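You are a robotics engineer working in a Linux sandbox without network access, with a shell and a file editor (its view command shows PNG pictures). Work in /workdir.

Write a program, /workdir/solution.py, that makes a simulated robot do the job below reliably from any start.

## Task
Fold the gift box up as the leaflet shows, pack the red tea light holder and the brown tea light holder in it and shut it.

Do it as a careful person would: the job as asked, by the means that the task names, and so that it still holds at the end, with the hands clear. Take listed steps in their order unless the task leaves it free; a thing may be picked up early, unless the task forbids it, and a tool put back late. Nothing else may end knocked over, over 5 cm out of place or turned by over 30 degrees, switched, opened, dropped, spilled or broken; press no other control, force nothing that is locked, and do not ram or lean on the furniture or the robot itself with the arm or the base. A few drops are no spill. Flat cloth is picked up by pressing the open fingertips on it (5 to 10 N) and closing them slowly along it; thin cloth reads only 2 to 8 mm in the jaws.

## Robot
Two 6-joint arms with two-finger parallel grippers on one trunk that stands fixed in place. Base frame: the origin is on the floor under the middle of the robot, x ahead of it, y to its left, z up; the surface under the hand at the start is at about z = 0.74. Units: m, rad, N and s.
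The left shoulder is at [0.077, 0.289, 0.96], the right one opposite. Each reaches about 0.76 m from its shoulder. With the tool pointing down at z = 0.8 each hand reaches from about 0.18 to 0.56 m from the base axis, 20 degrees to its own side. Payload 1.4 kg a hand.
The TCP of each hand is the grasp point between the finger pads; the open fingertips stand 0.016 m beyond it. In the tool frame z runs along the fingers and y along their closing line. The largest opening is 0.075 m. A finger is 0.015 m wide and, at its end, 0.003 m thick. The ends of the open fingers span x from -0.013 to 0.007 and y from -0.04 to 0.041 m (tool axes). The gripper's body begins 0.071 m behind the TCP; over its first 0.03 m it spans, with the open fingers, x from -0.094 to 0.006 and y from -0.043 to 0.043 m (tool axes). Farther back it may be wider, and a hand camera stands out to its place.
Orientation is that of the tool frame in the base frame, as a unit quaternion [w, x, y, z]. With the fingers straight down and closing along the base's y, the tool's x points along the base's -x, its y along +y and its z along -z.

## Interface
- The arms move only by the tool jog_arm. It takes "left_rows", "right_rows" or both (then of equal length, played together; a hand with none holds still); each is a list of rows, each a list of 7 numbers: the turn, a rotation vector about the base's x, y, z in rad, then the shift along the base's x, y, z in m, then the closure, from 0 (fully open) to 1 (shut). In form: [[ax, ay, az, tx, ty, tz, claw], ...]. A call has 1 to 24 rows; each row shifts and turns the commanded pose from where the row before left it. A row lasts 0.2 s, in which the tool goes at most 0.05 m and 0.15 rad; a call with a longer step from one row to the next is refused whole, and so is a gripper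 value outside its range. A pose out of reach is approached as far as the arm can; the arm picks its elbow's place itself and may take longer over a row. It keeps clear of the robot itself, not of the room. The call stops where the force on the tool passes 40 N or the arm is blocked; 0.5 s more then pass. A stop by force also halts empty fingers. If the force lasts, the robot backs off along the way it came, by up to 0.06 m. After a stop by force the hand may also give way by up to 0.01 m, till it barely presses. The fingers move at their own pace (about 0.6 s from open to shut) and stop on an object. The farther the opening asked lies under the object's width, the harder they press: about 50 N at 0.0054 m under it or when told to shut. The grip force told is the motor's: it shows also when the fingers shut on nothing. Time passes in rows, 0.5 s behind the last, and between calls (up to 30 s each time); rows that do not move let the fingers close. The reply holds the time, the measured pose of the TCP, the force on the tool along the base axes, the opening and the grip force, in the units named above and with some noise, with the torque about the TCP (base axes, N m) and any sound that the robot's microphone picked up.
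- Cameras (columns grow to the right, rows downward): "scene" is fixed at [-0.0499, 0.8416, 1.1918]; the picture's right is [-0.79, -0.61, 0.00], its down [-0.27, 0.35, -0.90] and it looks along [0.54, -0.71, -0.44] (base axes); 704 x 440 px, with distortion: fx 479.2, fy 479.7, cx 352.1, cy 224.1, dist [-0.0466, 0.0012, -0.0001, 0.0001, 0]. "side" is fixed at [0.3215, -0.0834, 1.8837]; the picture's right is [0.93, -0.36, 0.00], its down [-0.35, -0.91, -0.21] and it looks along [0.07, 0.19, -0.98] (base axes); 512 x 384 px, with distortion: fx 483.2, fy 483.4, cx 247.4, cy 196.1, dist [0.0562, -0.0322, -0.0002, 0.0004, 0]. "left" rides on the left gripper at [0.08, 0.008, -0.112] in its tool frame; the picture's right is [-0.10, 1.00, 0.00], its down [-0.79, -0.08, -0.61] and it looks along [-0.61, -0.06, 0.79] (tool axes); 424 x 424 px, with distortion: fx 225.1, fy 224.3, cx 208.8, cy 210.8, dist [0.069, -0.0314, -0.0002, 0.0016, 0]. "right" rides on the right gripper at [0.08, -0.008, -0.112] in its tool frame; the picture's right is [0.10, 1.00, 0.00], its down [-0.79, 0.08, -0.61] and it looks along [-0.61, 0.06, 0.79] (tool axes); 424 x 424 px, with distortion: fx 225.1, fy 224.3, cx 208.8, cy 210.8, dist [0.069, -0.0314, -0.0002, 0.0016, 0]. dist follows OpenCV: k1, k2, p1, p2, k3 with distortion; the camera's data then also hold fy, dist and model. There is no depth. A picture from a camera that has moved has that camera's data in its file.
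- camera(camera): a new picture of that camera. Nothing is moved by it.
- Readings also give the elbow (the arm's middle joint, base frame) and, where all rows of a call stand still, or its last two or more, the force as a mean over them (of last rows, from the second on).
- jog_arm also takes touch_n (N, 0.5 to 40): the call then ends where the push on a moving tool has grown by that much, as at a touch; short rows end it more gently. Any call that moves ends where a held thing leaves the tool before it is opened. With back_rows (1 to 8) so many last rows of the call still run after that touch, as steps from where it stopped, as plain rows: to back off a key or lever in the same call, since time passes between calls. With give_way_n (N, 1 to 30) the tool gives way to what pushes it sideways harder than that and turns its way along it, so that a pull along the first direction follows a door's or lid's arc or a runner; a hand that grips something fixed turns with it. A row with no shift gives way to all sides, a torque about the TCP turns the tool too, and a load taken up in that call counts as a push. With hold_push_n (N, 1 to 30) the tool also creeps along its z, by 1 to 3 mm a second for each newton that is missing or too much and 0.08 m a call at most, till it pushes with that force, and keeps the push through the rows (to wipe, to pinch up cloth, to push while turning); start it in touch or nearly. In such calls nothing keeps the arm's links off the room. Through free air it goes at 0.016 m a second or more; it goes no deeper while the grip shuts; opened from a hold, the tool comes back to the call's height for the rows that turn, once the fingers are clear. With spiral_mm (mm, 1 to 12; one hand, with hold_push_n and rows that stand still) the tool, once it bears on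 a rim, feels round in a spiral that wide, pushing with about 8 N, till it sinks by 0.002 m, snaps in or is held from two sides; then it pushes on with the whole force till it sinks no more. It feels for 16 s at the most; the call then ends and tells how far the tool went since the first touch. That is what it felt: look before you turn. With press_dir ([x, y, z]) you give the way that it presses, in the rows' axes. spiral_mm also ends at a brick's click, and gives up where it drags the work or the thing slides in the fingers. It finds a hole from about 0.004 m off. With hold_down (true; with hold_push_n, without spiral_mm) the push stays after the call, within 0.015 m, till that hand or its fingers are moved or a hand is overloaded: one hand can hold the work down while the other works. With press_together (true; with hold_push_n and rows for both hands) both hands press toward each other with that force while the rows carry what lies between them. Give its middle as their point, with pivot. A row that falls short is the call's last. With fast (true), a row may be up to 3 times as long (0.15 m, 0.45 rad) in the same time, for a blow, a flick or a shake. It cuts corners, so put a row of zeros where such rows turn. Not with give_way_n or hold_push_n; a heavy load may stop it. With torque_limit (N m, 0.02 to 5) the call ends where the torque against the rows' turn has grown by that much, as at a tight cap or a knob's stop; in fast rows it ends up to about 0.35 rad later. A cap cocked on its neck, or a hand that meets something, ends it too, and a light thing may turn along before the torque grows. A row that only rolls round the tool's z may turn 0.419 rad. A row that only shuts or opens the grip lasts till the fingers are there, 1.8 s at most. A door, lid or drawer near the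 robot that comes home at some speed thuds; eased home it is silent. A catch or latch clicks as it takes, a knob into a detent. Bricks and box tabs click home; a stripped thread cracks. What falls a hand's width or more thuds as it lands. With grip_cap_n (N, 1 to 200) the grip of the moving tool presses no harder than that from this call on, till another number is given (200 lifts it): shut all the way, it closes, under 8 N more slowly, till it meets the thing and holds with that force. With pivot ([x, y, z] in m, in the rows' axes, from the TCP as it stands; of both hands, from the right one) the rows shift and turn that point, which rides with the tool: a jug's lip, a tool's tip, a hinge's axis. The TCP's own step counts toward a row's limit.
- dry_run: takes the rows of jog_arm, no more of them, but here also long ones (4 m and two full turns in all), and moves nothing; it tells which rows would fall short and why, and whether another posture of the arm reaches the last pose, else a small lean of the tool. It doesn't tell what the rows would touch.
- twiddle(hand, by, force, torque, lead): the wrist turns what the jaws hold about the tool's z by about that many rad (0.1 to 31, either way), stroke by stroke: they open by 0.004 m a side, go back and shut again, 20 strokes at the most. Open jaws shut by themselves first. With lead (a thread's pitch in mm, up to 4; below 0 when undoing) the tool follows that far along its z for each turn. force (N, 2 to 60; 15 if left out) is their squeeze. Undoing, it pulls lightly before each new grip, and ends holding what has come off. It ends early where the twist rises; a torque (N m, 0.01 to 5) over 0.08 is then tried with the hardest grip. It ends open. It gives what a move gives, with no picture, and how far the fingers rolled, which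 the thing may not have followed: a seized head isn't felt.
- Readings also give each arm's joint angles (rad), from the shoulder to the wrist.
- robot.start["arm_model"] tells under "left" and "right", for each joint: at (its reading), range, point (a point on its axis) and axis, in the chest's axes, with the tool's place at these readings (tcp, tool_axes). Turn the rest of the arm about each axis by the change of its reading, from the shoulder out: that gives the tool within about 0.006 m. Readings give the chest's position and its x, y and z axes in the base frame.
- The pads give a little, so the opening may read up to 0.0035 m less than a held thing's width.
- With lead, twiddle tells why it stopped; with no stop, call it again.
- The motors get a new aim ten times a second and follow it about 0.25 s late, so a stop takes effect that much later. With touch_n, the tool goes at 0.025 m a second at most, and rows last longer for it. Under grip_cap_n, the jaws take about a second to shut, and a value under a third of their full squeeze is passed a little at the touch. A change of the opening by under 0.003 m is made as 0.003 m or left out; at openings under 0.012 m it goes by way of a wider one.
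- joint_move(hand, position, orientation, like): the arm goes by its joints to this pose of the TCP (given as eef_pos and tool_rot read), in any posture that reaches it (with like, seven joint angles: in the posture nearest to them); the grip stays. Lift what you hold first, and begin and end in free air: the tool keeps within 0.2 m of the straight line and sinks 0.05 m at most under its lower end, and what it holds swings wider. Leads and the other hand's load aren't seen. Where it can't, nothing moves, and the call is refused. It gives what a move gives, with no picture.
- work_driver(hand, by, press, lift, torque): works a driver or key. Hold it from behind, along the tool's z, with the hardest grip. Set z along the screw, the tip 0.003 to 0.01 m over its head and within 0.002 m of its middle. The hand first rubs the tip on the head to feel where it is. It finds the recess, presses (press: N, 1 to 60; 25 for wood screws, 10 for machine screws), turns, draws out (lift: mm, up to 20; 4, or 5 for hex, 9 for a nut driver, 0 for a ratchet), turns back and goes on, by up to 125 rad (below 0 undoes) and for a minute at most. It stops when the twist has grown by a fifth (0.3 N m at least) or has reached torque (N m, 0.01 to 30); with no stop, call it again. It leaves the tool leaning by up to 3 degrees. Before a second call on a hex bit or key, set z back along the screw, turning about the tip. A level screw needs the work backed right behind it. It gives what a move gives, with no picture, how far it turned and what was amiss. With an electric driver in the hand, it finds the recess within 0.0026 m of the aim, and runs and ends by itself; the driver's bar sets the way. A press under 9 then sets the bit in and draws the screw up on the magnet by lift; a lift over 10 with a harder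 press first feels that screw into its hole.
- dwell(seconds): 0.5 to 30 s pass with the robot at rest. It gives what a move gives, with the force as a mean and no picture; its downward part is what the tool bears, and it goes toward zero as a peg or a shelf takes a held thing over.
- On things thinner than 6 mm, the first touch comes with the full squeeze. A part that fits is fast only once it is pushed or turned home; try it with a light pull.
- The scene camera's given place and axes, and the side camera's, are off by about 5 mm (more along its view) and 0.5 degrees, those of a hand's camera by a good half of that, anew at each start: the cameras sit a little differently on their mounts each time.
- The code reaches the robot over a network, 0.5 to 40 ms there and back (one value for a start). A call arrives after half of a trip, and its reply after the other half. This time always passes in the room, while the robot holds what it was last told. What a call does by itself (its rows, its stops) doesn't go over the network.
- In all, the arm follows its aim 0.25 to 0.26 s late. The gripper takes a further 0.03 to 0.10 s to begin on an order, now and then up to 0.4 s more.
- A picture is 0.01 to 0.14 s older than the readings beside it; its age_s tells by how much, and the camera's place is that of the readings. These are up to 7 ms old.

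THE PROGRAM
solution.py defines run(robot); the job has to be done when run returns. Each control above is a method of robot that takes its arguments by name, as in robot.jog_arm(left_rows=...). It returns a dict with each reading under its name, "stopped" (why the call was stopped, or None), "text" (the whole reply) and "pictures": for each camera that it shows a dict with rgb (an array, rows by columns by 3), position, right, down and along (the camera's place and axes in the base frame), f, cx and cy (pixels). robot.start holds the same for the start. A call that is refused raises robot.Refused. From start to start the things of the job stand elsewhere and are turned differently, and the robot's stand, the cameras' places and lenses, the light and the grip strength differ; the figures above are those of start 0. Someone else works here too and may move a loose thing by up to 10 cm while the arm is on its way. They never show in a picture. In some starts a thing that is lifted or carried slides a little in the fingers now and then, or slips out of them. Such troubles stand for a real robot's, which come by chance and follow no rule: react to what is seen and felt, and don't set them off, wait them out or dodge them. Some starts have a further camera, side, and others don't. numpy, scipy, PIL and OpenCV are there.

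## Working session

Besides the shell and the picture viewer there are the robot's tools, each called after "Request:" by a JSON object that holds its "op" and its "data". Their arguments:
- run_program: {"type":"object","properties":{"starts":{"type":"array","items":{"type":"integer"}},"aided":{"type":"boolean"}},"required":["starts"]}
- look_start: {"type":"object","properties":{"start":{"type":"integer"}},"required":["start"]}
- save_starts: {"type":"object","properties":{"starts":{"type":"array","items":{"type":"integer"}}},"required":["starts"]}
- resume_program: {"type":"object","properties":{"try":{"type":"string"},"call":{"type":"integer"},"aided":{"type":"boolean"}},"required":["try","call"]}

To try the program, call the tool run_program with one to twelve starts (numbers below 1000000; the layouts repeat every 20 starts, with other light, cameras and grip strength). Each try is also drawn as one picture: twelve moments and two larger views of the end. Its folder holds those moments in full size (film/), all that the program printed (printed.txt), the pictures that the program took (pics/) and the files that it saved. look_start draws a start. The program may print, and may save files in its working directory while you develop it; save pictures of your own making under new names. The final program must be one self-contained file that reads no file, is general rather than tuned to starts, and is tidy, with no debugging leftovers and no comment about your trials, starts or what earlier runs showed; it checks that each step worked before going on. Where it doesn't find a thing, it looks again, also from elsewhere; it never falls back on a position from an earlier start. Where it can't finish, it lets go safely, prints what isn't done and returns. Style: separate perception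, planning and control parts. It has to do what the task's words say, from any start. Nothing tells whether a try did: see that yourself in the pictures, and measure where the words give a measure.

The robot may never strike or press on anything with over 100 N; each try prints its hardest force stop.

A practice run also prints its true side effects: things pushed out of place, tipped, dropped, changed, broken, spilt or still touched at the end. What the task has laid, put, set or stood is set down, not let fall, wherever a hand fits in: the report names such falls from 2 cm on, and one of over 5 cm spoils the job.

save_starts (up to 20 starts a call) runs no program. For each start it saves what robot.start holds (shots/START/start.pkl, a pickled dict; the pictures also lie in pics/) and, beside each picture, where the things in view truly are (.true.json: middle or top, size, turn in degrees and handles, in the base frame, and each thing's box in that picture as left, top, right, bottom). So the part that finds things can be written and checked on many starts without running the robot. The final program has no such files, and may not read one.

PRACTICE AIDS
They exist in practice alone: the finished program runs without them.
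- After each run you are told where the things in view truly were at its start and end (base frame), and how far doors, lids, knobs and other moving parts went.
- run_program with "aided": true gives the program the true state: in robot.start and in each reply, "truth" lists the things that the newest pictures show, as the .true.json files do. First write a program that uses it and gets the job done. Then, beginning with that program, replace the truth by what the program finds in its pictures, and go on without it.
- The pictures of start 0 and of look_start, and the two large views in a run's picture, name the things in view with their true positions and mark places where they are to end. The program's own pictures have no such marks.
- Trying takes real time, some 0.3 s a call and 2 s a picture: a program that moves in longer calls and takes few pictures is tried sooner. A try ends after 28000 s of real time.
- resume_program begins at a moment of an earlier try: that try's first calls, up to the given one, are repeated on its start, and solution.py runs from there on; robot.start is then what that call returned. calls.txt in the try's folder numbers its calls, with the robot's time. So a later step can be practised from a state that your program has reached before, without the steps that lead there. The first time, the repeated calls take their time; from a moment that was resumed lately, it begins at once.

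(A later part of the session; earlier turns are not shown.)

```bash
cd /workdir && wc -l src/*.py dev/*.py tools/* && ls runs | tail -5
```

```text
   207 src/10_geometry.py
   124 src/20_box.py
   345 src/30_tracker.py
    10 src/40_scene.py
   562 src/50_planning.py
   164 src/60_control.py
   257 src/70_job.py
    33 dev/armerr.py
    27 dev/armfit.py
    69 dev/ba.py
   105 dev/base.py
    13 dev/coll.py
    29 dev/collfit.py
    80 dev/exp.py
    47 dev/fit0.py
    17 dev/fr.py
    81 dev/harness.py
  1669 dev/lib.py
     9 dev/ortho.py
    21 dev/stiff.py
    17 dev/t1.py
    25 dev/tips.py
    27 dev/tuck_ok.py
    17 dev/viz.py
     5 tools/build.py
    15 tools/mont.py
     2 tools/o
     2 tools/r
  3979 total
044_start15
045_start15
046_start15
047_start15
048_start10
```

```bash
cd /workdir && cat src/10_geometry.py src/20_box.py
```

```text
"""Fold a mailer box from its flat blank, pack two tea light holders and shut it.

Lengths are in millimetres, forces in newtons and named angles in degrees; they are
converted at the robot's interface.  The file has four parts: models, perception,
planning and control, followed by the steps of the job.
"""
from dataclasses import dataclass, field
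from itertools import product

import cv2
import numpy as np
from scipy.ndimage import map_coordinates
from scipy.optimize import brentq
from scipy.spatial import cKDTree
from scipy.spatial.transform import Rotation


class Unfinished(Exception):
    """A step could not be completed; the text says which."""


def note(*words):
    """Report progress."""
    print(*words)


# ======================================================================================
# Models: geometry, the arms and the box
# ======================================================================================

SIDES = ("left", "right")
TABLE = 740.0
X, Y, Z = np.eye(3)


def unit(v):
    return v / np.maximum(np.linalg.norm(v, axis=-1, keepdims=True), 1e-12)


def dot(a, b):
    return (a * b).sum(-1)


def turn(axis, radians):
    """Rotation matrices about one unit axis, for any array of angles."""
    a = np.asarray(radians, float)[..., None, None]
    k = np.cross(np.eye(3), axis)
    return np.eye(3) + np.sin(a) * k + (1 - np.cos(a)) * (k @ k)


def spin(axis, degrees):
    return turn(axis, np.radians(degrees))


def rotation_vector(matrix):
    return Rotation.from_matrix(matrix).as_rotvec()


def rotate(matrix, v):
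    return (matrix @ np.asarray(v, float)[..., None])[..., 0]


def frame(rotation=np.eye(3), origin=(0, 0, 0)):
    rotation, origin = np.asarray(rotation, float), np.asarray(origin, float)
    pose = np.zeros(np.broadcast_shapes(rotation.shape[:-2], origin.shape[:-1]) + (4, 4))
    pose[..., :3, :3], pose[..., :3, 3], pose[..., 3, 3] = rotation, origin, 1
    return pose


def pivot(rotation, point):
    """The motion that turns about a point."""
    return frame(rotation, point - rotate(rotation, point))


def inverse(pose):
    back = np.swapaxes(pose[..., :3, :3], -1, -2)
    return frame(back, -rotate(back, pose[..., :3, 3]))


def place(pose, point):
    """Points carried by poses, broadcast one to one."""
    return rotate(pose[..., :3, :3], point) + pose[..., :3, 3]


def carry(pose, points):
    """A list of points carried by each of the poses."""
    return np.asarray(points, float) @ np.swapaxes(pose[..., :3, :3], -1, -2) + pose[..., None, :3, 3]


def polar(radius, degrees):
    a = np.radians(degrees)
    return np.array([radius * np.cos(a), radius * np.sin(a)])


# The hand in its tool frame.  The fingers' straight edge faces the camera (+x).
OPEN = 75.0
TIP_Z = 16.0
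TIP_X = 5.4
# Spheres round the hand: x, y, z, radius, whether it rides on a finger; mirrored in y.
HAND_SPHERES = [(0, 1, 11, 5, 1), (-3, 2, 0, 8, 1), (4, 5, -15, 9, 1), (3, 7, -35, 13, 1), (5, 23, -54, 12, 1),
                (-15, 4, -14, 8, 1), (-30, 10, -30, 11, 1), (-52, 10, -42, 11, 1), (-72, 14, -53, 11, 1),
                (-20, 16, -46, 12, 1), (-45, 24, -57, 13, 1), (-90, 20, -61, 14, 1),
                (-3, 46, -92, 12, 0), (-91, 43, -84, 13, 0), (-46, 34, -111, 14, 0), (-42, 0, -158, 37, 0),
                (-46, 0, -170, 39, 0), (88, 0, -128, 22, 0), (23, 0, -130, 18, 0), (-99, 0, -114, 13, 0)]
WRIST_SPHERES = [(-71, 0, -7, 48), (-17, 0, -51, 50), (0, 0, -91, 57)]
FOREARM_SPHERES = [(14, 0, -64, 34), (-6, 0, -129, 43), (0, 0, -180, 45), (10, 0, -230, 45), (60, 0, -245, 45)]
UPPER_ARM_SPHERES = [(0, 0, -60, 46), (0, 0, -125, 44)]
_HAND = np.array(HAND_SPHERES + [(x, -y, z, r, f) for x, y, z, r, f in HAND_SPHERES if y], float)
SPHERE_RADII = np.r_[_HAND[:, 3], [s[3] for s in WRIST_SPHERES + FOREARM_SPHERES + UPPER_ARM_SPHERES]]


def fingertip(finger, opening):
    """The inner tip corner of finger +1 or -1 (0: between the two) in the tool frame."""
    finger, opening = np.broadcast_arrays(finger, opening)
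    return np.stack([np.full(opening.shape, TIP_X - 2), finger * opening / 2,
                     np.full(opening.shape, TIP_Z)], -1)


def hand_spheres(opening):
    spread = np.asarray(opening, float)[..., None, None] / 2
    return _HAND[:, :3] + spread * (np.sign(_HAND[:, 1]) * _HAND[:, 4])[:, None] * Y


class Arm:
    """Kinematics and springiness of one arm; all methods take arrays of poses or joints."""

    JOINTS = [0, 1, 3, 4, 5, 6]
    STIFFNESS = np.array([80e3, 80e3, 80e3, 10e3, 10e3, 10e3])
    FLEX = 0.08     # what the links give unread, as a share of what the motors give

    def __init__(self, model, chest):
        points = 1000 * np.array(model["point"])[self.JOINTS]
        axes = unit(np.array(model["axis"])[self.JOINTS])
        axes_of_tool = Rotation.from_matrix(np.array(model["tool_axes"]).T).as_matrix()
        tool = frame(axes_of_tool, 1000 * np.array(model["tcp"]))
        for j, angle in enumerate(np.array(model["at"])[self.JOINTS]):
            back = pivot(turn(axes[j], -angle), points[j])
            points[j + 1:] = carry(back, points[j + 1:])
            axes[j + 1:] = axes[j + 1:] @ back[:3, :3].T
            tool = back @ tool
        shift = 1000 * np.array(chest)
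        self.points, self.axes, self.tool = points + shift, axes, frame(origin=shift) @ tool
        self.limits = np.array(model["range"])[self.JOINTS]
        self.wrist = np.r_[self.points[5, 0], self.points[4, 1:]]

    def links(self, q):
        motions, motion = [], np.eye(4)
        for j in range(6):
            motion = motion @ pivot(turn(self.axes[j], q[..., j]), self.points[j])
            motions.append(motion)
        return np.stack(motions, -3)

    def pose(self, q):
        return self.links(q)[..., 5, :, :] @ self.tool

    def joint_lines(self, q):
        links = self.links(q)
        return rotate(links[..., :3, :3], self.axes), place(links, self.points)

    def solve(self, pose):
        """Joint angles in the elbow-up posture; NaN where the pose is out of reach."""
        points, axes = self.points, self.axes
        motion = pose @ inverse(self.tool)
        reach = place(motion, self.wrist) - points[0]
        azimuth = np.arctan2(reach[..., 1], reach[..., 0])
        unswing = turn(Z, -azimuth)
        attitude = unswing @ motion[..., :3, :3]
        roll_axis = rotate(attitude, axes[5])
        bend = np.arccos(np.clip(roll_axis[..., 1] * axes[5, 1], -1, 1))
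        bent = turn(axes[4], bend)
        v = rotate(bent, axes[5])
        pitch = np.arctan2(roll_axis[..., 0], roll_axis[..., 2]) - np.arctan2(v[..., 0], v[..., 2])
        pitched = turn(Y, pitch)
        rest = np.swapaxes(pitched @ bent, -1, -2) @ attitude
        roll = np.arctan2(rest[..., 0, 2], rest[..., 0, 0]) * axes[5, 1]
        end = rotate(unswing, reach) + points[0] - rotate(pitched, self.wrist - points[3]) - points[1]
        upper, fore = points[2] - points[1], points[3] - points[2]
        a, b = np.hypot(upper[0], upper[2]), np.hypot(fore[0], fore[2])
        cosine = (end[..., 0] ** 2 + end[..., 2] ** 2 - a * a - b * b) / (2 * a * b)
        fold = np.arccos(np.where(abs(cosine) < 0.985, cosine, np.nan))
        elbow = fold - np.arctan2(fore[0], fore[2])
        shoulder = np.arctan2(end[..., 0], end[..., 2]) - np.arctan2(b * np.sin(fold), a + b * np.cos(fold))
        wrist = (pitch - shoulder - elbow + np.pi) % (2 * np.pi) - np.pi
        return np.stack([azimuth * axes[0, 2], shoulder, elbow, wrist, bend, roll], -1)

    def margin(self, q):
        """Radians left to the nearest joint limit or to the stretched elbow."""
        room = np.minimum(q - self.limits[:, 0], self.limits[:, 1] - q).min(-1)
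        return np.nan_to_num(np.minimum(room, q[..., 2] - 0.5), nan=-1.0)

    def leverage(self, q, point):
        """Joint torques per newton exerted at a point: one row for each joint."""
        axes, points = self.joint_lines(q)
        return np.cross(axes, np.asarray(point)[..., None, :] - points)

    def lead(self, q, point, force):
        """How far the joints' aim has to run ahead for the hand to exert a force at a point."""
        return rotate(self.leverage(q, point), force) / self.STIFFNESS * (1 + self.FLEX)

    def spheres(self, q, opening):
        """Centres of the spheres that enclose the hand and the arm."""
        links = self.links(q)
        return np.concatenate([
            carry(links[..., 5, :, :] @ self.tool, hand_spheres(opening)),
            carry(links[..., 3, :, :], self.wrist + np.array(WRIST_SPHERES)[:, :3]),
            carry(links[..., 2, :, :], self.points[3] + np.array(FOREARM_SPHERES)[:, :3]),
            carry(links[..., 1, :, :], self.points[2] + np.array(UPPER_ARM_SPHERES)[:, :3])], -2)


# The blank lies in its own frame: origin in the middle of the floor, half way through the
# card, the lid towards +y.  "near" parts lie towards -x, "far" parts towards +x.
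HALF_CARD = 1.5


@dataclass
class Panel:
    parent: str
    hinge: tuple        # middle of the crease
    outward: tuple      # from the crease into the panel
    outline: list       # corners; the edge from the last to the first is the crease


def _mirrored(corners):
    return [(-x, y) for x, y in corners]


def _both_ways(corners):
    return corners + _mirrored(corners)[::-1]


def _panels():
    panels = {"floor": Panel(None, (0, 0), (1, 0), _both_ways([(86.5, -81.8), (86.5, 81.8)]))}
    for name, parent, y, way, corners in (
            ("front wall", "floor", -81.8, -1, [(86.5, -81.8), (87.6, -86), (87.6, -130)]),
            ("wall top", "front wall", -130, -1, [(84, -130), (83.7, -136.6)]),
            ("inner wall", "wall top", -136.6, -1,
             [(83.7, -136.6), (81, -182), (67, -182), (65, -185), (33, -185), (31, -182)]),
            ("back wall", "floor", 81.8, 1, [(86.5, 81.8), (86.5, 129.7)]),
            ("lid", "back wall", 129.7, 1, [(82.5, 129.7), (82.5, 282.2)]),
            ("flap", "lid", 282.2, 1, [(77.5, 282.2), (65.8, 321.5)])):
        panels[name] = Panel(parent, (0, y), (0, way), _both_ways(corners))
    for end, way in (("near", -1), ("far", 1)):
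        for name, parent, hinge, outward, corners in (
                ("side", "floor", (86.5, 0), (1, 0),
                 [(86.5, -78.3), (134.4, -78.3), (134.4, 78.3), (86.5, 78.3)]),
                ("front ear", end + " side", (111, -78.3), (0, -1),
                 [(89.8, -78.3), (89.8, -137.9), (122.4, -137.9), (132.5, -118), (132.5, -78.3)]),
                ("back ear", end + " side", (111, 78.3), (0, 1),
                 [(89.5, 78.3), (89.5, 133.4), (122.5, 133.4), (132.5, 113.4), (132.5, 78.3)]),
                ("wing", "lid", (82.5, 215), (1, 0),
                 [(82.5, 135.5), (91.7, 137.7), (103.2, 147.3), (113.3, 161.8), (122.2, 179.3),
                  (122.2, 259.6), (82.5, 275.5)])):
            panels[f"{end} {name}"] = Panel(parent, (way * hinge[0], hinge[1]),
                                            (way * outward[0], outward[1]),
                                            corners if way > 0 else _mirrored(corners))
    return panels


class Blank:
    """The panels of the box, hinged to one another, and points along their edges."""

    SLOT = (29.5, 66.0, -75.0)

    def __init__(self):
        self.panels = _panels()
        self.names = list(self.panels)
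        self.index = {name: i for i, name in enumerate(self.names)}
        self.parent = np.array([self.index.get(p.parent, 0) for p in self.panels.values()])
        self.origin = np.array([(*p.hinge, 0) for p in self.panels.values()], float)
        self.outward = np.array([(*p.outward, 0) for p in self.panels.values()], float)
        self.axis = np.cross(self.outward, Z)
        self.moved_by = np.zeros((len(self.names),) * 2, bool)
        for i in range(1, len(self.names)):
            self.moved_by[i] = self.moved_by[self.parent[i]]
            self.moved_by[i, i] = True
        self.corner = np.array([-140.0, -190.0])
        self.labels = np.full((1040, 560), -1, np.int16)
        for i, panel in enumerate(self.panels.values()):
            pixels = np.round((np.array(panel.outline) - self.corner) * 2).astype(np.int32)
            cv2.fillPoly(self.labels, [pixels], i)
        self._sample_edges()
        rows, columns = np.mgrid[3:1040:16, 3:560:16].reshape(2, -1)
        inside = self.labels[rows, columns] >= 0
        self.face_panel = self.labels[rows, columns][inside]
        self.face_point = np.c_[np.c_[columns, rows][inside] / 2 + self.corner, np.zeros(inside.sum())]

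    def _sample_edges(self, spacing=3.0):
        samples = []
        for i, panel in enumerate(self.panels.values()):
            corners = np.c_[panel.outline, np.zeros(len(panel.outline))]
            for k, (a, b) in enumerate(zip(corners, np.roll(corners, -1, 0))):
                length = np.linalg.norm(b - a)
                along, crease = (b - a) / length, k == len(corners) - 1 and i > 0
                out = np.cross(along, Z)
                out = -out if self.label_at(((a + b) / 2 + 1.2 * out)[:2]) == i else out
                for point in a + np.arange(2.5, length - 2, spacing)[:, None] * along:
                    if crease or (i > 0 and self.label_at((point + out)[:2]) < 0):
                        samples.append((i, crease, point, out))
        for x in np.arange(self.SLOT[0] + 3, self.SLOT[1] - 2, spacing):
            samples += [(0, True, np.array([way * x, self.SLOT[2], 0]), Y) for way in (-1, 1)]
        self.edge_panel, self.edge_crease, self.edge_point, self.edge_out = map(np.array, zip(*samples))

    def label_at(self, xy):
        cell = np.nan_to_num(np.round((xy - self.corner) * 2)).clip(0, (559, 1039)).astype(int)
        return self.labels[cell[..., 1], cell[..., 0]]

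    def fold(self, box, radians):
        """For each panel, the motion from the flat blank's frame to the base frame."""
        poses = [box]
        for i in range(1, len(self.names)):
            poses.append(poses[self.parent[i]] @ pivot(turn(self.axis[i], radians[i]), self.origin[i]))
        return np.array(poses)

    def crease_frame(self, poses, name):
        """Frame on a crease, fixed to the parent panel: x outward, y along the crease, z inward."""
        i = self.index[name]
        axes = np.c_[self.outward[i], -self.axis[i], Z]
        return poses[self.parent[i]] @ frame(axes, self.origin[i])

    def first_hit(self, poses, eye, targets):
        """The panel that each sight line meets first (-1: none), and the share of the way there."""
        back = inverse(poses)
        start = place(back, eye)[:, None]
        way = carry(back, targets) - start
        share = -start[..., 2] / np.where(abs(way[..., 2]) < 1e-9, 1e-9, way[..., 2])
        label = self.label_at(start[..., :2] + share[..., None] * way[..., :2])
        share = np.where((label == np.arange(len(poses))[:, None]) & (share > 0), share, np.inf)
        return np.where(np.isfinite(share.min(0)), share.argmin(0), -1), share.min(0)


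BLANK = Blank()
```

```bash
cd /workdir && cat src/30_tracker.py src/40_scene.py
```

```text
# ======================================================================================
# Perception
# ======================================================================================

class View:
    """One picture with its lens, and the filtered images that the searches use."""

    def __init__(self, picture):
        self.data = picture
        self.rgb = picture["rgb"].astype(np.float32)
        axes = np.array([picture["right"], picture["down"], picture["along"]]).T
        self.pose = frame(Rotation.from_matrix(axes).as_matrix(), 1000 * np.array(picture["position"]))
        self.usable = np.ones(self.rgb.shape[:2], np.uint8)
        soft = cv2.GaussianBlur(self.rgb, (0, 0), 0.8)
        self.warmth = (soft[..., 0] - soft[..., 2]) / (soft[..., 0] + soft[..., 2] + 120)
        self.light = np.log(soft[..., 0] + 12)

    def project(self, points):
        """Pixels of points given in the camera's frame."""
        p = self.data
        k1, k2, p1, p2, k3 = p["dist"]
        depth = np.maximum(points[..., 2], 1.0)
        x, y = points[..., 0] / depth, points[..., 1] / depth
        r = np.minimum(x * x + y * y, 2.0)
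        gain = 1 + r * (k1 + r * (k2 + r * k3))
        return np.stack([p["f"] * (x * gain + 2 * p1 * x * y + p2 * (r + 2 * x * x)) + p["cx"],
                         p["fy"] * (y * gain + p1 * (r + 2 * y * y) + 2 * p2 * x * y) + p["cy"]], -1)

    def pixels(self, points):
        """Pixels of points given in the base frame."""
        return self.project(place(inverse(self.pose), points))

    def rays(self, pixels):
        p = self.data
        lens = np.array([[p["f"], 0, p["cx"]], [0, p["fy"], p["cy"]], [0, 0, 1.0]])
        flat = cv2.undistortPoints(np.asarray(pixels, float).reshape(-1, 1, 2), lens, np.array(p["dist"], float))
        return np.c_[flat.reshape(-1, 2), np.ones(len(flat))]

    def on_plane(self, pixels, height):
        rays = self.rays(pixels) @ self.pose[:3, :3].T
        return self.pose[:3, 3] + rays * ((height - self.pose[2, 3]) / rays[:, 2:])

    def sample(self, image, pixels, order=1, outside=0):
        return map_coordinates(image, [pixels[..., 1], pixels[..., 0]], order=order, cval=outside)

    def hide(self, points, margin):
        """Mark the hull of some points, given in the camera's frame, as hidden."""
        hull = cv2.convexHull(self.project(points).clip(-2000, 2000).astype(np.int32))
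        cv2.fillConvexPoly(self.usable, hull, 0)
        cv2.polylines(self.usable, [hull], True, 0, 2 * margin)

    def hide_own_hand(self, mount, opening):
        into_camera = inverse(mount)
        for finger in (-1, 1):
            corners = [(7, 0, 16), (7, 3, 16), (-5, 0, 16), (7, 11, -20), (7, 33, -60), (7, 0, -60),
                       (-40, 0, -20), (-40, 11, -20), (-90, 0, -56), (-90, 30, -56)]
            self.hide(carry(into_camera, (corners + Y * opening / 2) * [1, finger, 1]), 5)
        body = [(x, y, z) for x in (8, -95) for y in (-50, 50) for z in (-61, -85)]
        self.hide(carry(into_camera, body), 5)
        self.usable[int(self.project(place(into_camera, (8, 0, -75)))[1]):] = 0

    def hide_spheres(self, centres, radii):
        for centre, radius in zip(carry(inverse(self.pose), centres), radii):
            if centre[2] > radius and np.hypot(*centre[:2]) < 1.6 * centre[2]:
                size = self.data["f"] * (radius + 8) * np.linalg.norm(centre) / centre[2] ** 2
                cv2.circle(self.usable, tuple(int(c) for c in self.project(centre)), int(size), 0, -1)


def find_fingertips(view, mount):
    """Pixels of the two open fingers' tips, found where their dark outline ends."""
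    grey, zoom, tips = cv2.GaussianBlur(view.rgb.max(2), (0, 0), 0.7), 4, []
    for finger in (-1, 1):
        tip, root = view.project(carry(inverse(mount), [(4, finger * 38.5, 16), (2, finger * 39.5, -5)]))
        along, (left, top) = unit(tip - root), (int(tip[0]) - 22, int(tip[1]) - 20)
        patch = cv2.resize(grey[top:top + 50, left:left + 44], None, fx=zoom, fy=zoom,
                           interpolation=cv2.INTER_CUBIC)
        level, dark = cv2.threshold(patch.astype(np.uint8), 0, 1, cv2.THRESH_BINARY_INV + cv2.THRESH_OTSU)
        level = min(level, (np.median(patch[dark > 0]) + np.percentile(patch[dark == 0], 20)) / 2)
        labels = cv2.connectedComponents((patch < level).astype(np.uint8))[1]
        if not labels[-1].any():
            return None
        rows, columns = np.nonzero(labels == np.bincount(labels[-1][labels[-1] > 0]).argmax())
        outline = (np.c_[columns, rows] + 0.5) / zoom - 0.5 + (left, top)
        reach = outline @ along
        end = outline[reach > reach.max() - 1.5].mean(0)
        tips.append(end + along * (reach.max() - end @ along))
    return np.array(tips)


def mount_shift(view, mount):
    """How far the camera sits from its given place on the hand; None if the tips are unclear."""
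    seen = find_fingertips(view, mount)
    if seen is None:
        return None
    tips, shift = np.array([(TIP_X, -38.5, TIP_Z), (TIP_X, 38.5, TIP_Z)]), np.zeros(3)

    def miss(s):
        return (view.project(carry(inverse(mount), tips - s)) - seen).ravel()

    for _ in range(4):
        slope = np.array([miss(shift + step) - miss(shift) for step in np.eye(3)]).T
        shift -= np.linalg.solve(slope.T @ slope + 0.02 * np.eye(3), slope.T @ miss(shift) + 0.02 * shift)
    return shift if abs(miss(shift)).max() < 1.2 and abs(shift).max() < 7 else None


class Edges:
    """The edges of the box that one view should show, and how each of them should look."""

    OUTLINE, DARK_BAND, SHADE_STEP, FLAT_CREASE, THIN_WALL = range(5)
    TRUST = np.array([1.0, 0.6, 0.4, 0.3, 0.5])

    def __init__(self, view, poses, chosen=slice(None)):
        panel, crease = BLANK.edge_panel[chosen], BLANK.edge_crease[chosen]
        eye, axes = view.pose[:3, 3], poses[panel, :3, :3]
        middle, out = place(poses[panel], BLANK.edge_point[chosen]), rotate(axes, BLANK.edge_out[chosen])
        normal, other = axes[..., 2], poses[BLANK.parent[panel], :3, 2]
        sight, along = unit(middle - eye), np.cross(normal, out)
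        across = unit(np.cross(along, sight))
        across *= np.where(dot(across, out) < 0, -1, 1)[:, None]
        hits, shares = BLANK.first_hit(poses, eye, np.r_[middle, middle - 3 * across, middle + 4 * across])
        (_, inner, outer), share = hits.reshape(3, -1), shares[:len(panel)]
        distance = np.linalg.norm(middle - eye, axis=1)
        facing = -np.sign(dot(normal, sight))[:, None]
        flat = dot(normal, other) > 0.96
        cut_shown = (dot(out, sight) < 0) & (abs(dot(normal, across)) > 0.3)
        level_with = (dot(normal, poses[outer, :3, 2]) > 0.98) & (abs(shares[-len(panel):] - 1) * distance < 8)
        kind = np.select([(inner < 0) & (outer < 0), (inner < 0) | (outer < 0), panel == 0, crease & flat,
                          crease, cut_shown | level_with],
                         [self.THIN_WALL, self.OUTLINE, self.DARK_BAND, self.FLAT_CREASE,
                          self.SHADE_STEP, self.DARK_BAND], self.SHADE_STEP)
        across *= np.where(inner < 0, -1, 1)[:, None]
        bisector = (normal + other) / np.maximum(1 + dot(normal, other), 0.7)[:, None]
        offset = np.select(
            [c[:, None] for c in (kind == self.THIN_WALL, crease & (kind == self.OUTLINE),
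                                  crease & (dot(bisector, sight) < 0), crease,
                                  level_with & (kind == self.DARK_BAND), kind == self.DARK_BAND)],
            [0 * out, across, bisector, -unit(bisector), out + facing * normal, 0 * out], facing * normal)
        points = middle + HALF_CARD * offset
        local = place(inverse(view.pose), points)
        pixel = view.project(local)
        tangent = unit(view.pixels(points + along) - pixel)
        step = view.pixels(points + across) - pixel
        direction = tangent[:, ::-1] * (1, -1)
        direction *= np.sign(dot(direction, step))[:, None]
        scale = dot(direction, step)
        shown = ((np.minimum(share, 2) - 1) * distance > -3.5) & (local[:, 2] > 30) & (scale > 0.3)
        shown &= (abs(dot(along, sight)) < 0.95) & (view.sample(view.usable, pixel, 0) > 0)
        self.view, self.panel, self.kind = view, panel[shown], kind[shown]
        self.flat_point = place(inverse(poses)[panel], points)[shown]
        self.pixel, self.direction, self.scale = pixel[shown], direction[shown], scale[shown]

    def strength(self, reach):
        """Offsets across each edge, and how strongly the picture shows that edge at each (1: just seen)."""
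        offsets = np.arange(-reach - 5, reach + 5.1, 0.5)
        line = self.pixel[:, None] + self.direction[:, None] * offsets[:, None]
        tangent = self.direction[:, None, ::-1] * (1, -1)
        warmth, light = (np.mean([self.view.sample(image, line + k * tangent, 1, np.nan) for k in (-1.5, 0, 1.5)], 0)
                         for image in (self.view.warmth, self.view.light))
        count = len(offsets) - 20

        def at(profile, pixels):
            return profile[:, 10 + 2 * pixels:10 + 2 * pixels + count]

        def valley(profile, width):
            return np.minimum(at(profile, -width), at(profile, width)) - at(profile, 0)

        wide = (self.scale > 1.2)[:, None]
        looks = [(at(warmth, -1) - at(warmth, 1)) / 0.03,
                 np.where(wide, valley(light, 5), valley(light, 3)) / 0.07,
                 abs(at(light, -1) - at(light, 1)) / 0.05,
                 valley(light, 5) / 0.02,
                 np.where(wide, valley(-warmth, 5), valley(-warmth, 3)) / 0.025]
        strength = np.nan_to_num(np.choose(self.kind[:, None], looks))
        return offsets[10:-10], strength * self.view.sample(self.view.usable, line[:, 10:-10], 0)

    def match(self, reach):
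        """Which edges were found within reach, and at which pixels."""
        offsets, strength = self.strength(reach + 0.5)
        before, here, after = strength[:, :-2], strength[:, 1:-1], strength[:, 2:]
        peak = (here > 1) & (here >= before) & (here >= after) & (before > 0) & (after > 0)
        merit = np.where(peak, np.minimum(here, 4) * (1 - 0.5 * abs(offsets[1:-1]) / reach), 0)
        rows, best = np.arange(len(merit)), merit.argmax(1)
        a, b, c = before[rows, best], here[rows, best], after[rows, best]
        offset = offsets[1:-1][best] + 0.25 * np.clip((a - c) / np.minimum(a - 2 * b + c, -1e-9), -1, 1)
        return merit.max(1, initial=0) > 0, self.pixel + self.direction * offset[:, None]

    def support(self):
        """For each edge, how well the picture bears it out where it stands: from below 0 to 1."""
        return self.TRUST[self.kind] * (np.clip(self.strength(1.0)[1].max(1, initial=0) / 2.5, 0, 1) - 0.3)


class Tracker:
    """Keeps the box's pose, its fold angles and the arms' reading errors in one estimate.

    The state holds x, y and yaw of the box, an angle for each panel, six joint offsets for
    each arm and, for the hand that looked last, a small shift and turn that the offsets
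    leave unexplained.
    """

    ANGLES = slice(3, 3 + len(BLANK.names))
    OFFSETS = {"left": slice(18, 24), "right": slice(24, 30)}
    SLACK = slice(30, 36)
    SLACK_SPREAD = np.r_[[0.008] * 3, [2.0] * 3]
    PIXEL_NOISE = 2.5
    GOOD_FIT = 0.5

    def __init__(self, arms):
        self.arms = arms
        self.state = np.zeros(36)
        self.covariance = np.diag(np.r_[100, 100, 1, [0.002] * 15, [0.04] * 12, self.SLACK_SPREAD] ** 2)
        self.correction = {side: np.eye(4) for side in SIDES}

    @property
    def box(self):
        return self._box(self.state)

    @staticmethod
    def _box(state):
        return frame(turn(Z, state[2]), (state[0], state[1], TABLE + HALF_CARD))

    def panel_poses(self, state=None):
        state = self.state if state is None else state
        return BLANK.fold(self._box(state), state[self.ANGLES])

    def angle(self, name):
        return np.degrees(self.state[3 + BLANK.index[name]])

    def doubt(self, name):
        i = 3 + BLANK.index[name]
        return np.degrees(np.sqrt(self.covariance[i, i]))

    def _restart(self, indices, values, spreads):
        self.state[indices] = values
        self.covariance[indices, :] = self.covariance[:, indices] = 0
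        self.covariance[indices, indices] = np.square(spreads)

    def expect_angle(self, name, degrees, spread):
        self._restart([3 + BLANK.index[name]], np.radians(degrees), np.radians(spread))

    def expect_box(self, pose, millimetres, degrees):
        self._restart([0, 1, 2], (*pose[:2, 3], np.arctan2(pose[1, 0], pose[0, 0])),
                      (millimetres, millimetres, np.radians(degrees)))

    def loosen(self, millimetres, degrees, names=(), spread=0.0):
        """Allow for the box having shifted, and the named panels having turned."""
        indices = [0, 1, 2] + [3 + BLANK.index[name] for name in names]
        self.covariance[indices, indices] += np.r_[millimetres, millimetres,
                                                   np.radians([degrees] + [spread] * len(names))] ** 2

    def hand_pose(self, side, reading):
        """Where a hand truly is at these joint readings."""
        return self.correction[side] @ self.arms[side].pose(reading + self.state[self.OFFSETS[side]])

    def joints_for(self, side, pose):
        """The true joint angles and the readings at which a hand stands at this pose."""
        q = self.arms[side].solve(inverse(self.correction[side]) @ pose)
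        return q, q - self.state[self.OFFSETS[side]]

    def _hand(self, state, side, reading):
        pose = self.arms[side].pose(reading + state[self.OFFSETS[side]])
        slack = state[self.SLACK]
        return frame(Rotation.from_rotvec(slack[:3]).as_matrix() @ pose[:3, :3], pose[:3, 3] + slack[3:])

    def _linearise(self, state, edges, targets, side, reading, mount):
        """Misses of the matched edges in pixels, and their slopes along the state."""
        view, poses, hand = edges.view, self.panel_poses(state), self._hand(state, side, reading)
        view.pose = hand @ mount
        points = place(poses[edges.panel], edges.flat_point)
        pixel = view.pixels(points)
        pull = np.stack([dot(view.pixels(points + step) - pixel, edges.direction) for step in np.eye(3)], 1)
        moment = np.cross(points, pull)

        def turning(axes, through):
            return moment @ axes.T - pull @ np.cross(axes, through).T

        slopes = np.zeros((len(points), len(state)))
        slopes[:, :2], slopes[:, 2:3] = pull[:, :2], turning(Z[None], poses[0, :3, 3])
        slopes[:, self.ANGLES] = BLANK.moved_by[edges.panel] * turning(
            rotate(poses[:, :3, :3], BLANK.axis), place(poses, BLANK.origin))
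        slopes[:, self.OFFSETS[side]] = -turning(*self.arms[side].joint_lines(reading + state[self.OFFSETS[side]]))
        slopes[:, self.SLACK] = -np.c_[turning(np.eye(3), hand[:3, 3]), pull]
        return dot(pixel - targets, edges.direction), slopes

    def _settle(self, state, reaches, view, side, reading, mount, prior, trust=None):
        information = prior
        for reach in reaches:
            view.pose = self._hand(state, side, reading) @ mount
            edges = Edges(view, self.panel_poses(state))
            found, targets = edges.match(reach)
            weight = found * edges.TRUST[edges.kind] / self.PIXEL_NOISE ** 2
            if reach > 8:
                weight *= np.where(edges.kind == edges.OUTLINE, 1, 0.1)
            if trust is not None:
                weight *= trust[edges.panel]
            for _ in range(4):
                miss, slopes = self._linearise(state, edges, targets, side, reading, mount)
                weighted = slopes.T * weight / (1 + (miss / max(0.7, reach / 4)) ** 2)
                information = prior + weighted @ slopes
                state = state - np.linalg.solve(information, weighted @ miss + prior @ (state - self.state))
        view.pose = self._hand(state, side, reading) @ mount
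        return state, information

    def _scan(self, state, view, i):
        """The angle of panel i that the picture bears out best."""
        expected, spread = self.state[3 + i], np.sqrt(self.covariance[3 + i, 3 + i])
        trials = expected + np.arange(-2.5 * spread, 2.5 * spread, np.radians(1.5))
        trial, merits = state.copy(), []
        for trial[3 + i] in trials:
            edges = Edges(view, self.panel_poses(trial), BLANK.moved_by[BLANK.edge_panel, i])
            merits.append(edges.support().sum() - 0.7 * ((trial[3 + i] - expected) / spread) ** 2)
        return trials[np.argmax(merits)]

    def _fit(self, reaches, view, *rest):
        """One attempt from the present estimate: its quality, state and information."""
        vague = [i for i, name in enumerate(BLANK.names) if self.doubt(name) > 4]
        steady = 1 - 0.95 * BLANK.moved_by[:, vague].any(1)
        state, _ = self._settle(self.state.copy(), reaches, view, *rest, steady)
        for i in vague:
            state[3 + i] = self._scan(state, view, i)
        state, information = self._settle(state, (5, 3, 2.5), view, *rest)
        edges = Edges(view, self.panel_poses(state))
        outline = edges.match(2.0)[0][edges.kind == edges.OUTLINE]
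        return outline.sum() / (len(outline) + 10), state, information

    def observe(self, view, side, reading, mount):
        """Fit the estimate to a hand camera's view.

        Returns the share of the outline that is found where the fit puts it; a poor fit is
        not taken over.
        """
        self._restart(np.arange(30, 36), 0, self.SLACK_SPREAD)
        prior, fits = np.linalg.inv(self.covariance), []
        for reaches in ((10, 6), (28, 20, 12, 7)):
            fits.append(self._fit(reaches, view, side, reading, mount, prior))
            if fits[-1][0] > 0.8:
                break
        quality, state, information = max(fits, key=lambda fit: fit[0])
        hand = self._hand(state, side, reading)
        view.pose = hand @ mount
        if quality > self.GOOD_FIT:
            self.state, self.covariance = state, np.linalg.inv(information)
            self.correction[side] = hand @ inverse(self.arms[side].pose(reading + state[self.OFFSETS[side]]))
        return quality


class Room:
    """What stands on the table round the box."""

    def __init__(self, front, back):
        self.front, self.back = front, back

    def clearance(self, points):
        return (self.back - points[..., 0]) * 0.93 + (points[..., 2] - TABLE) * 0.37
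```

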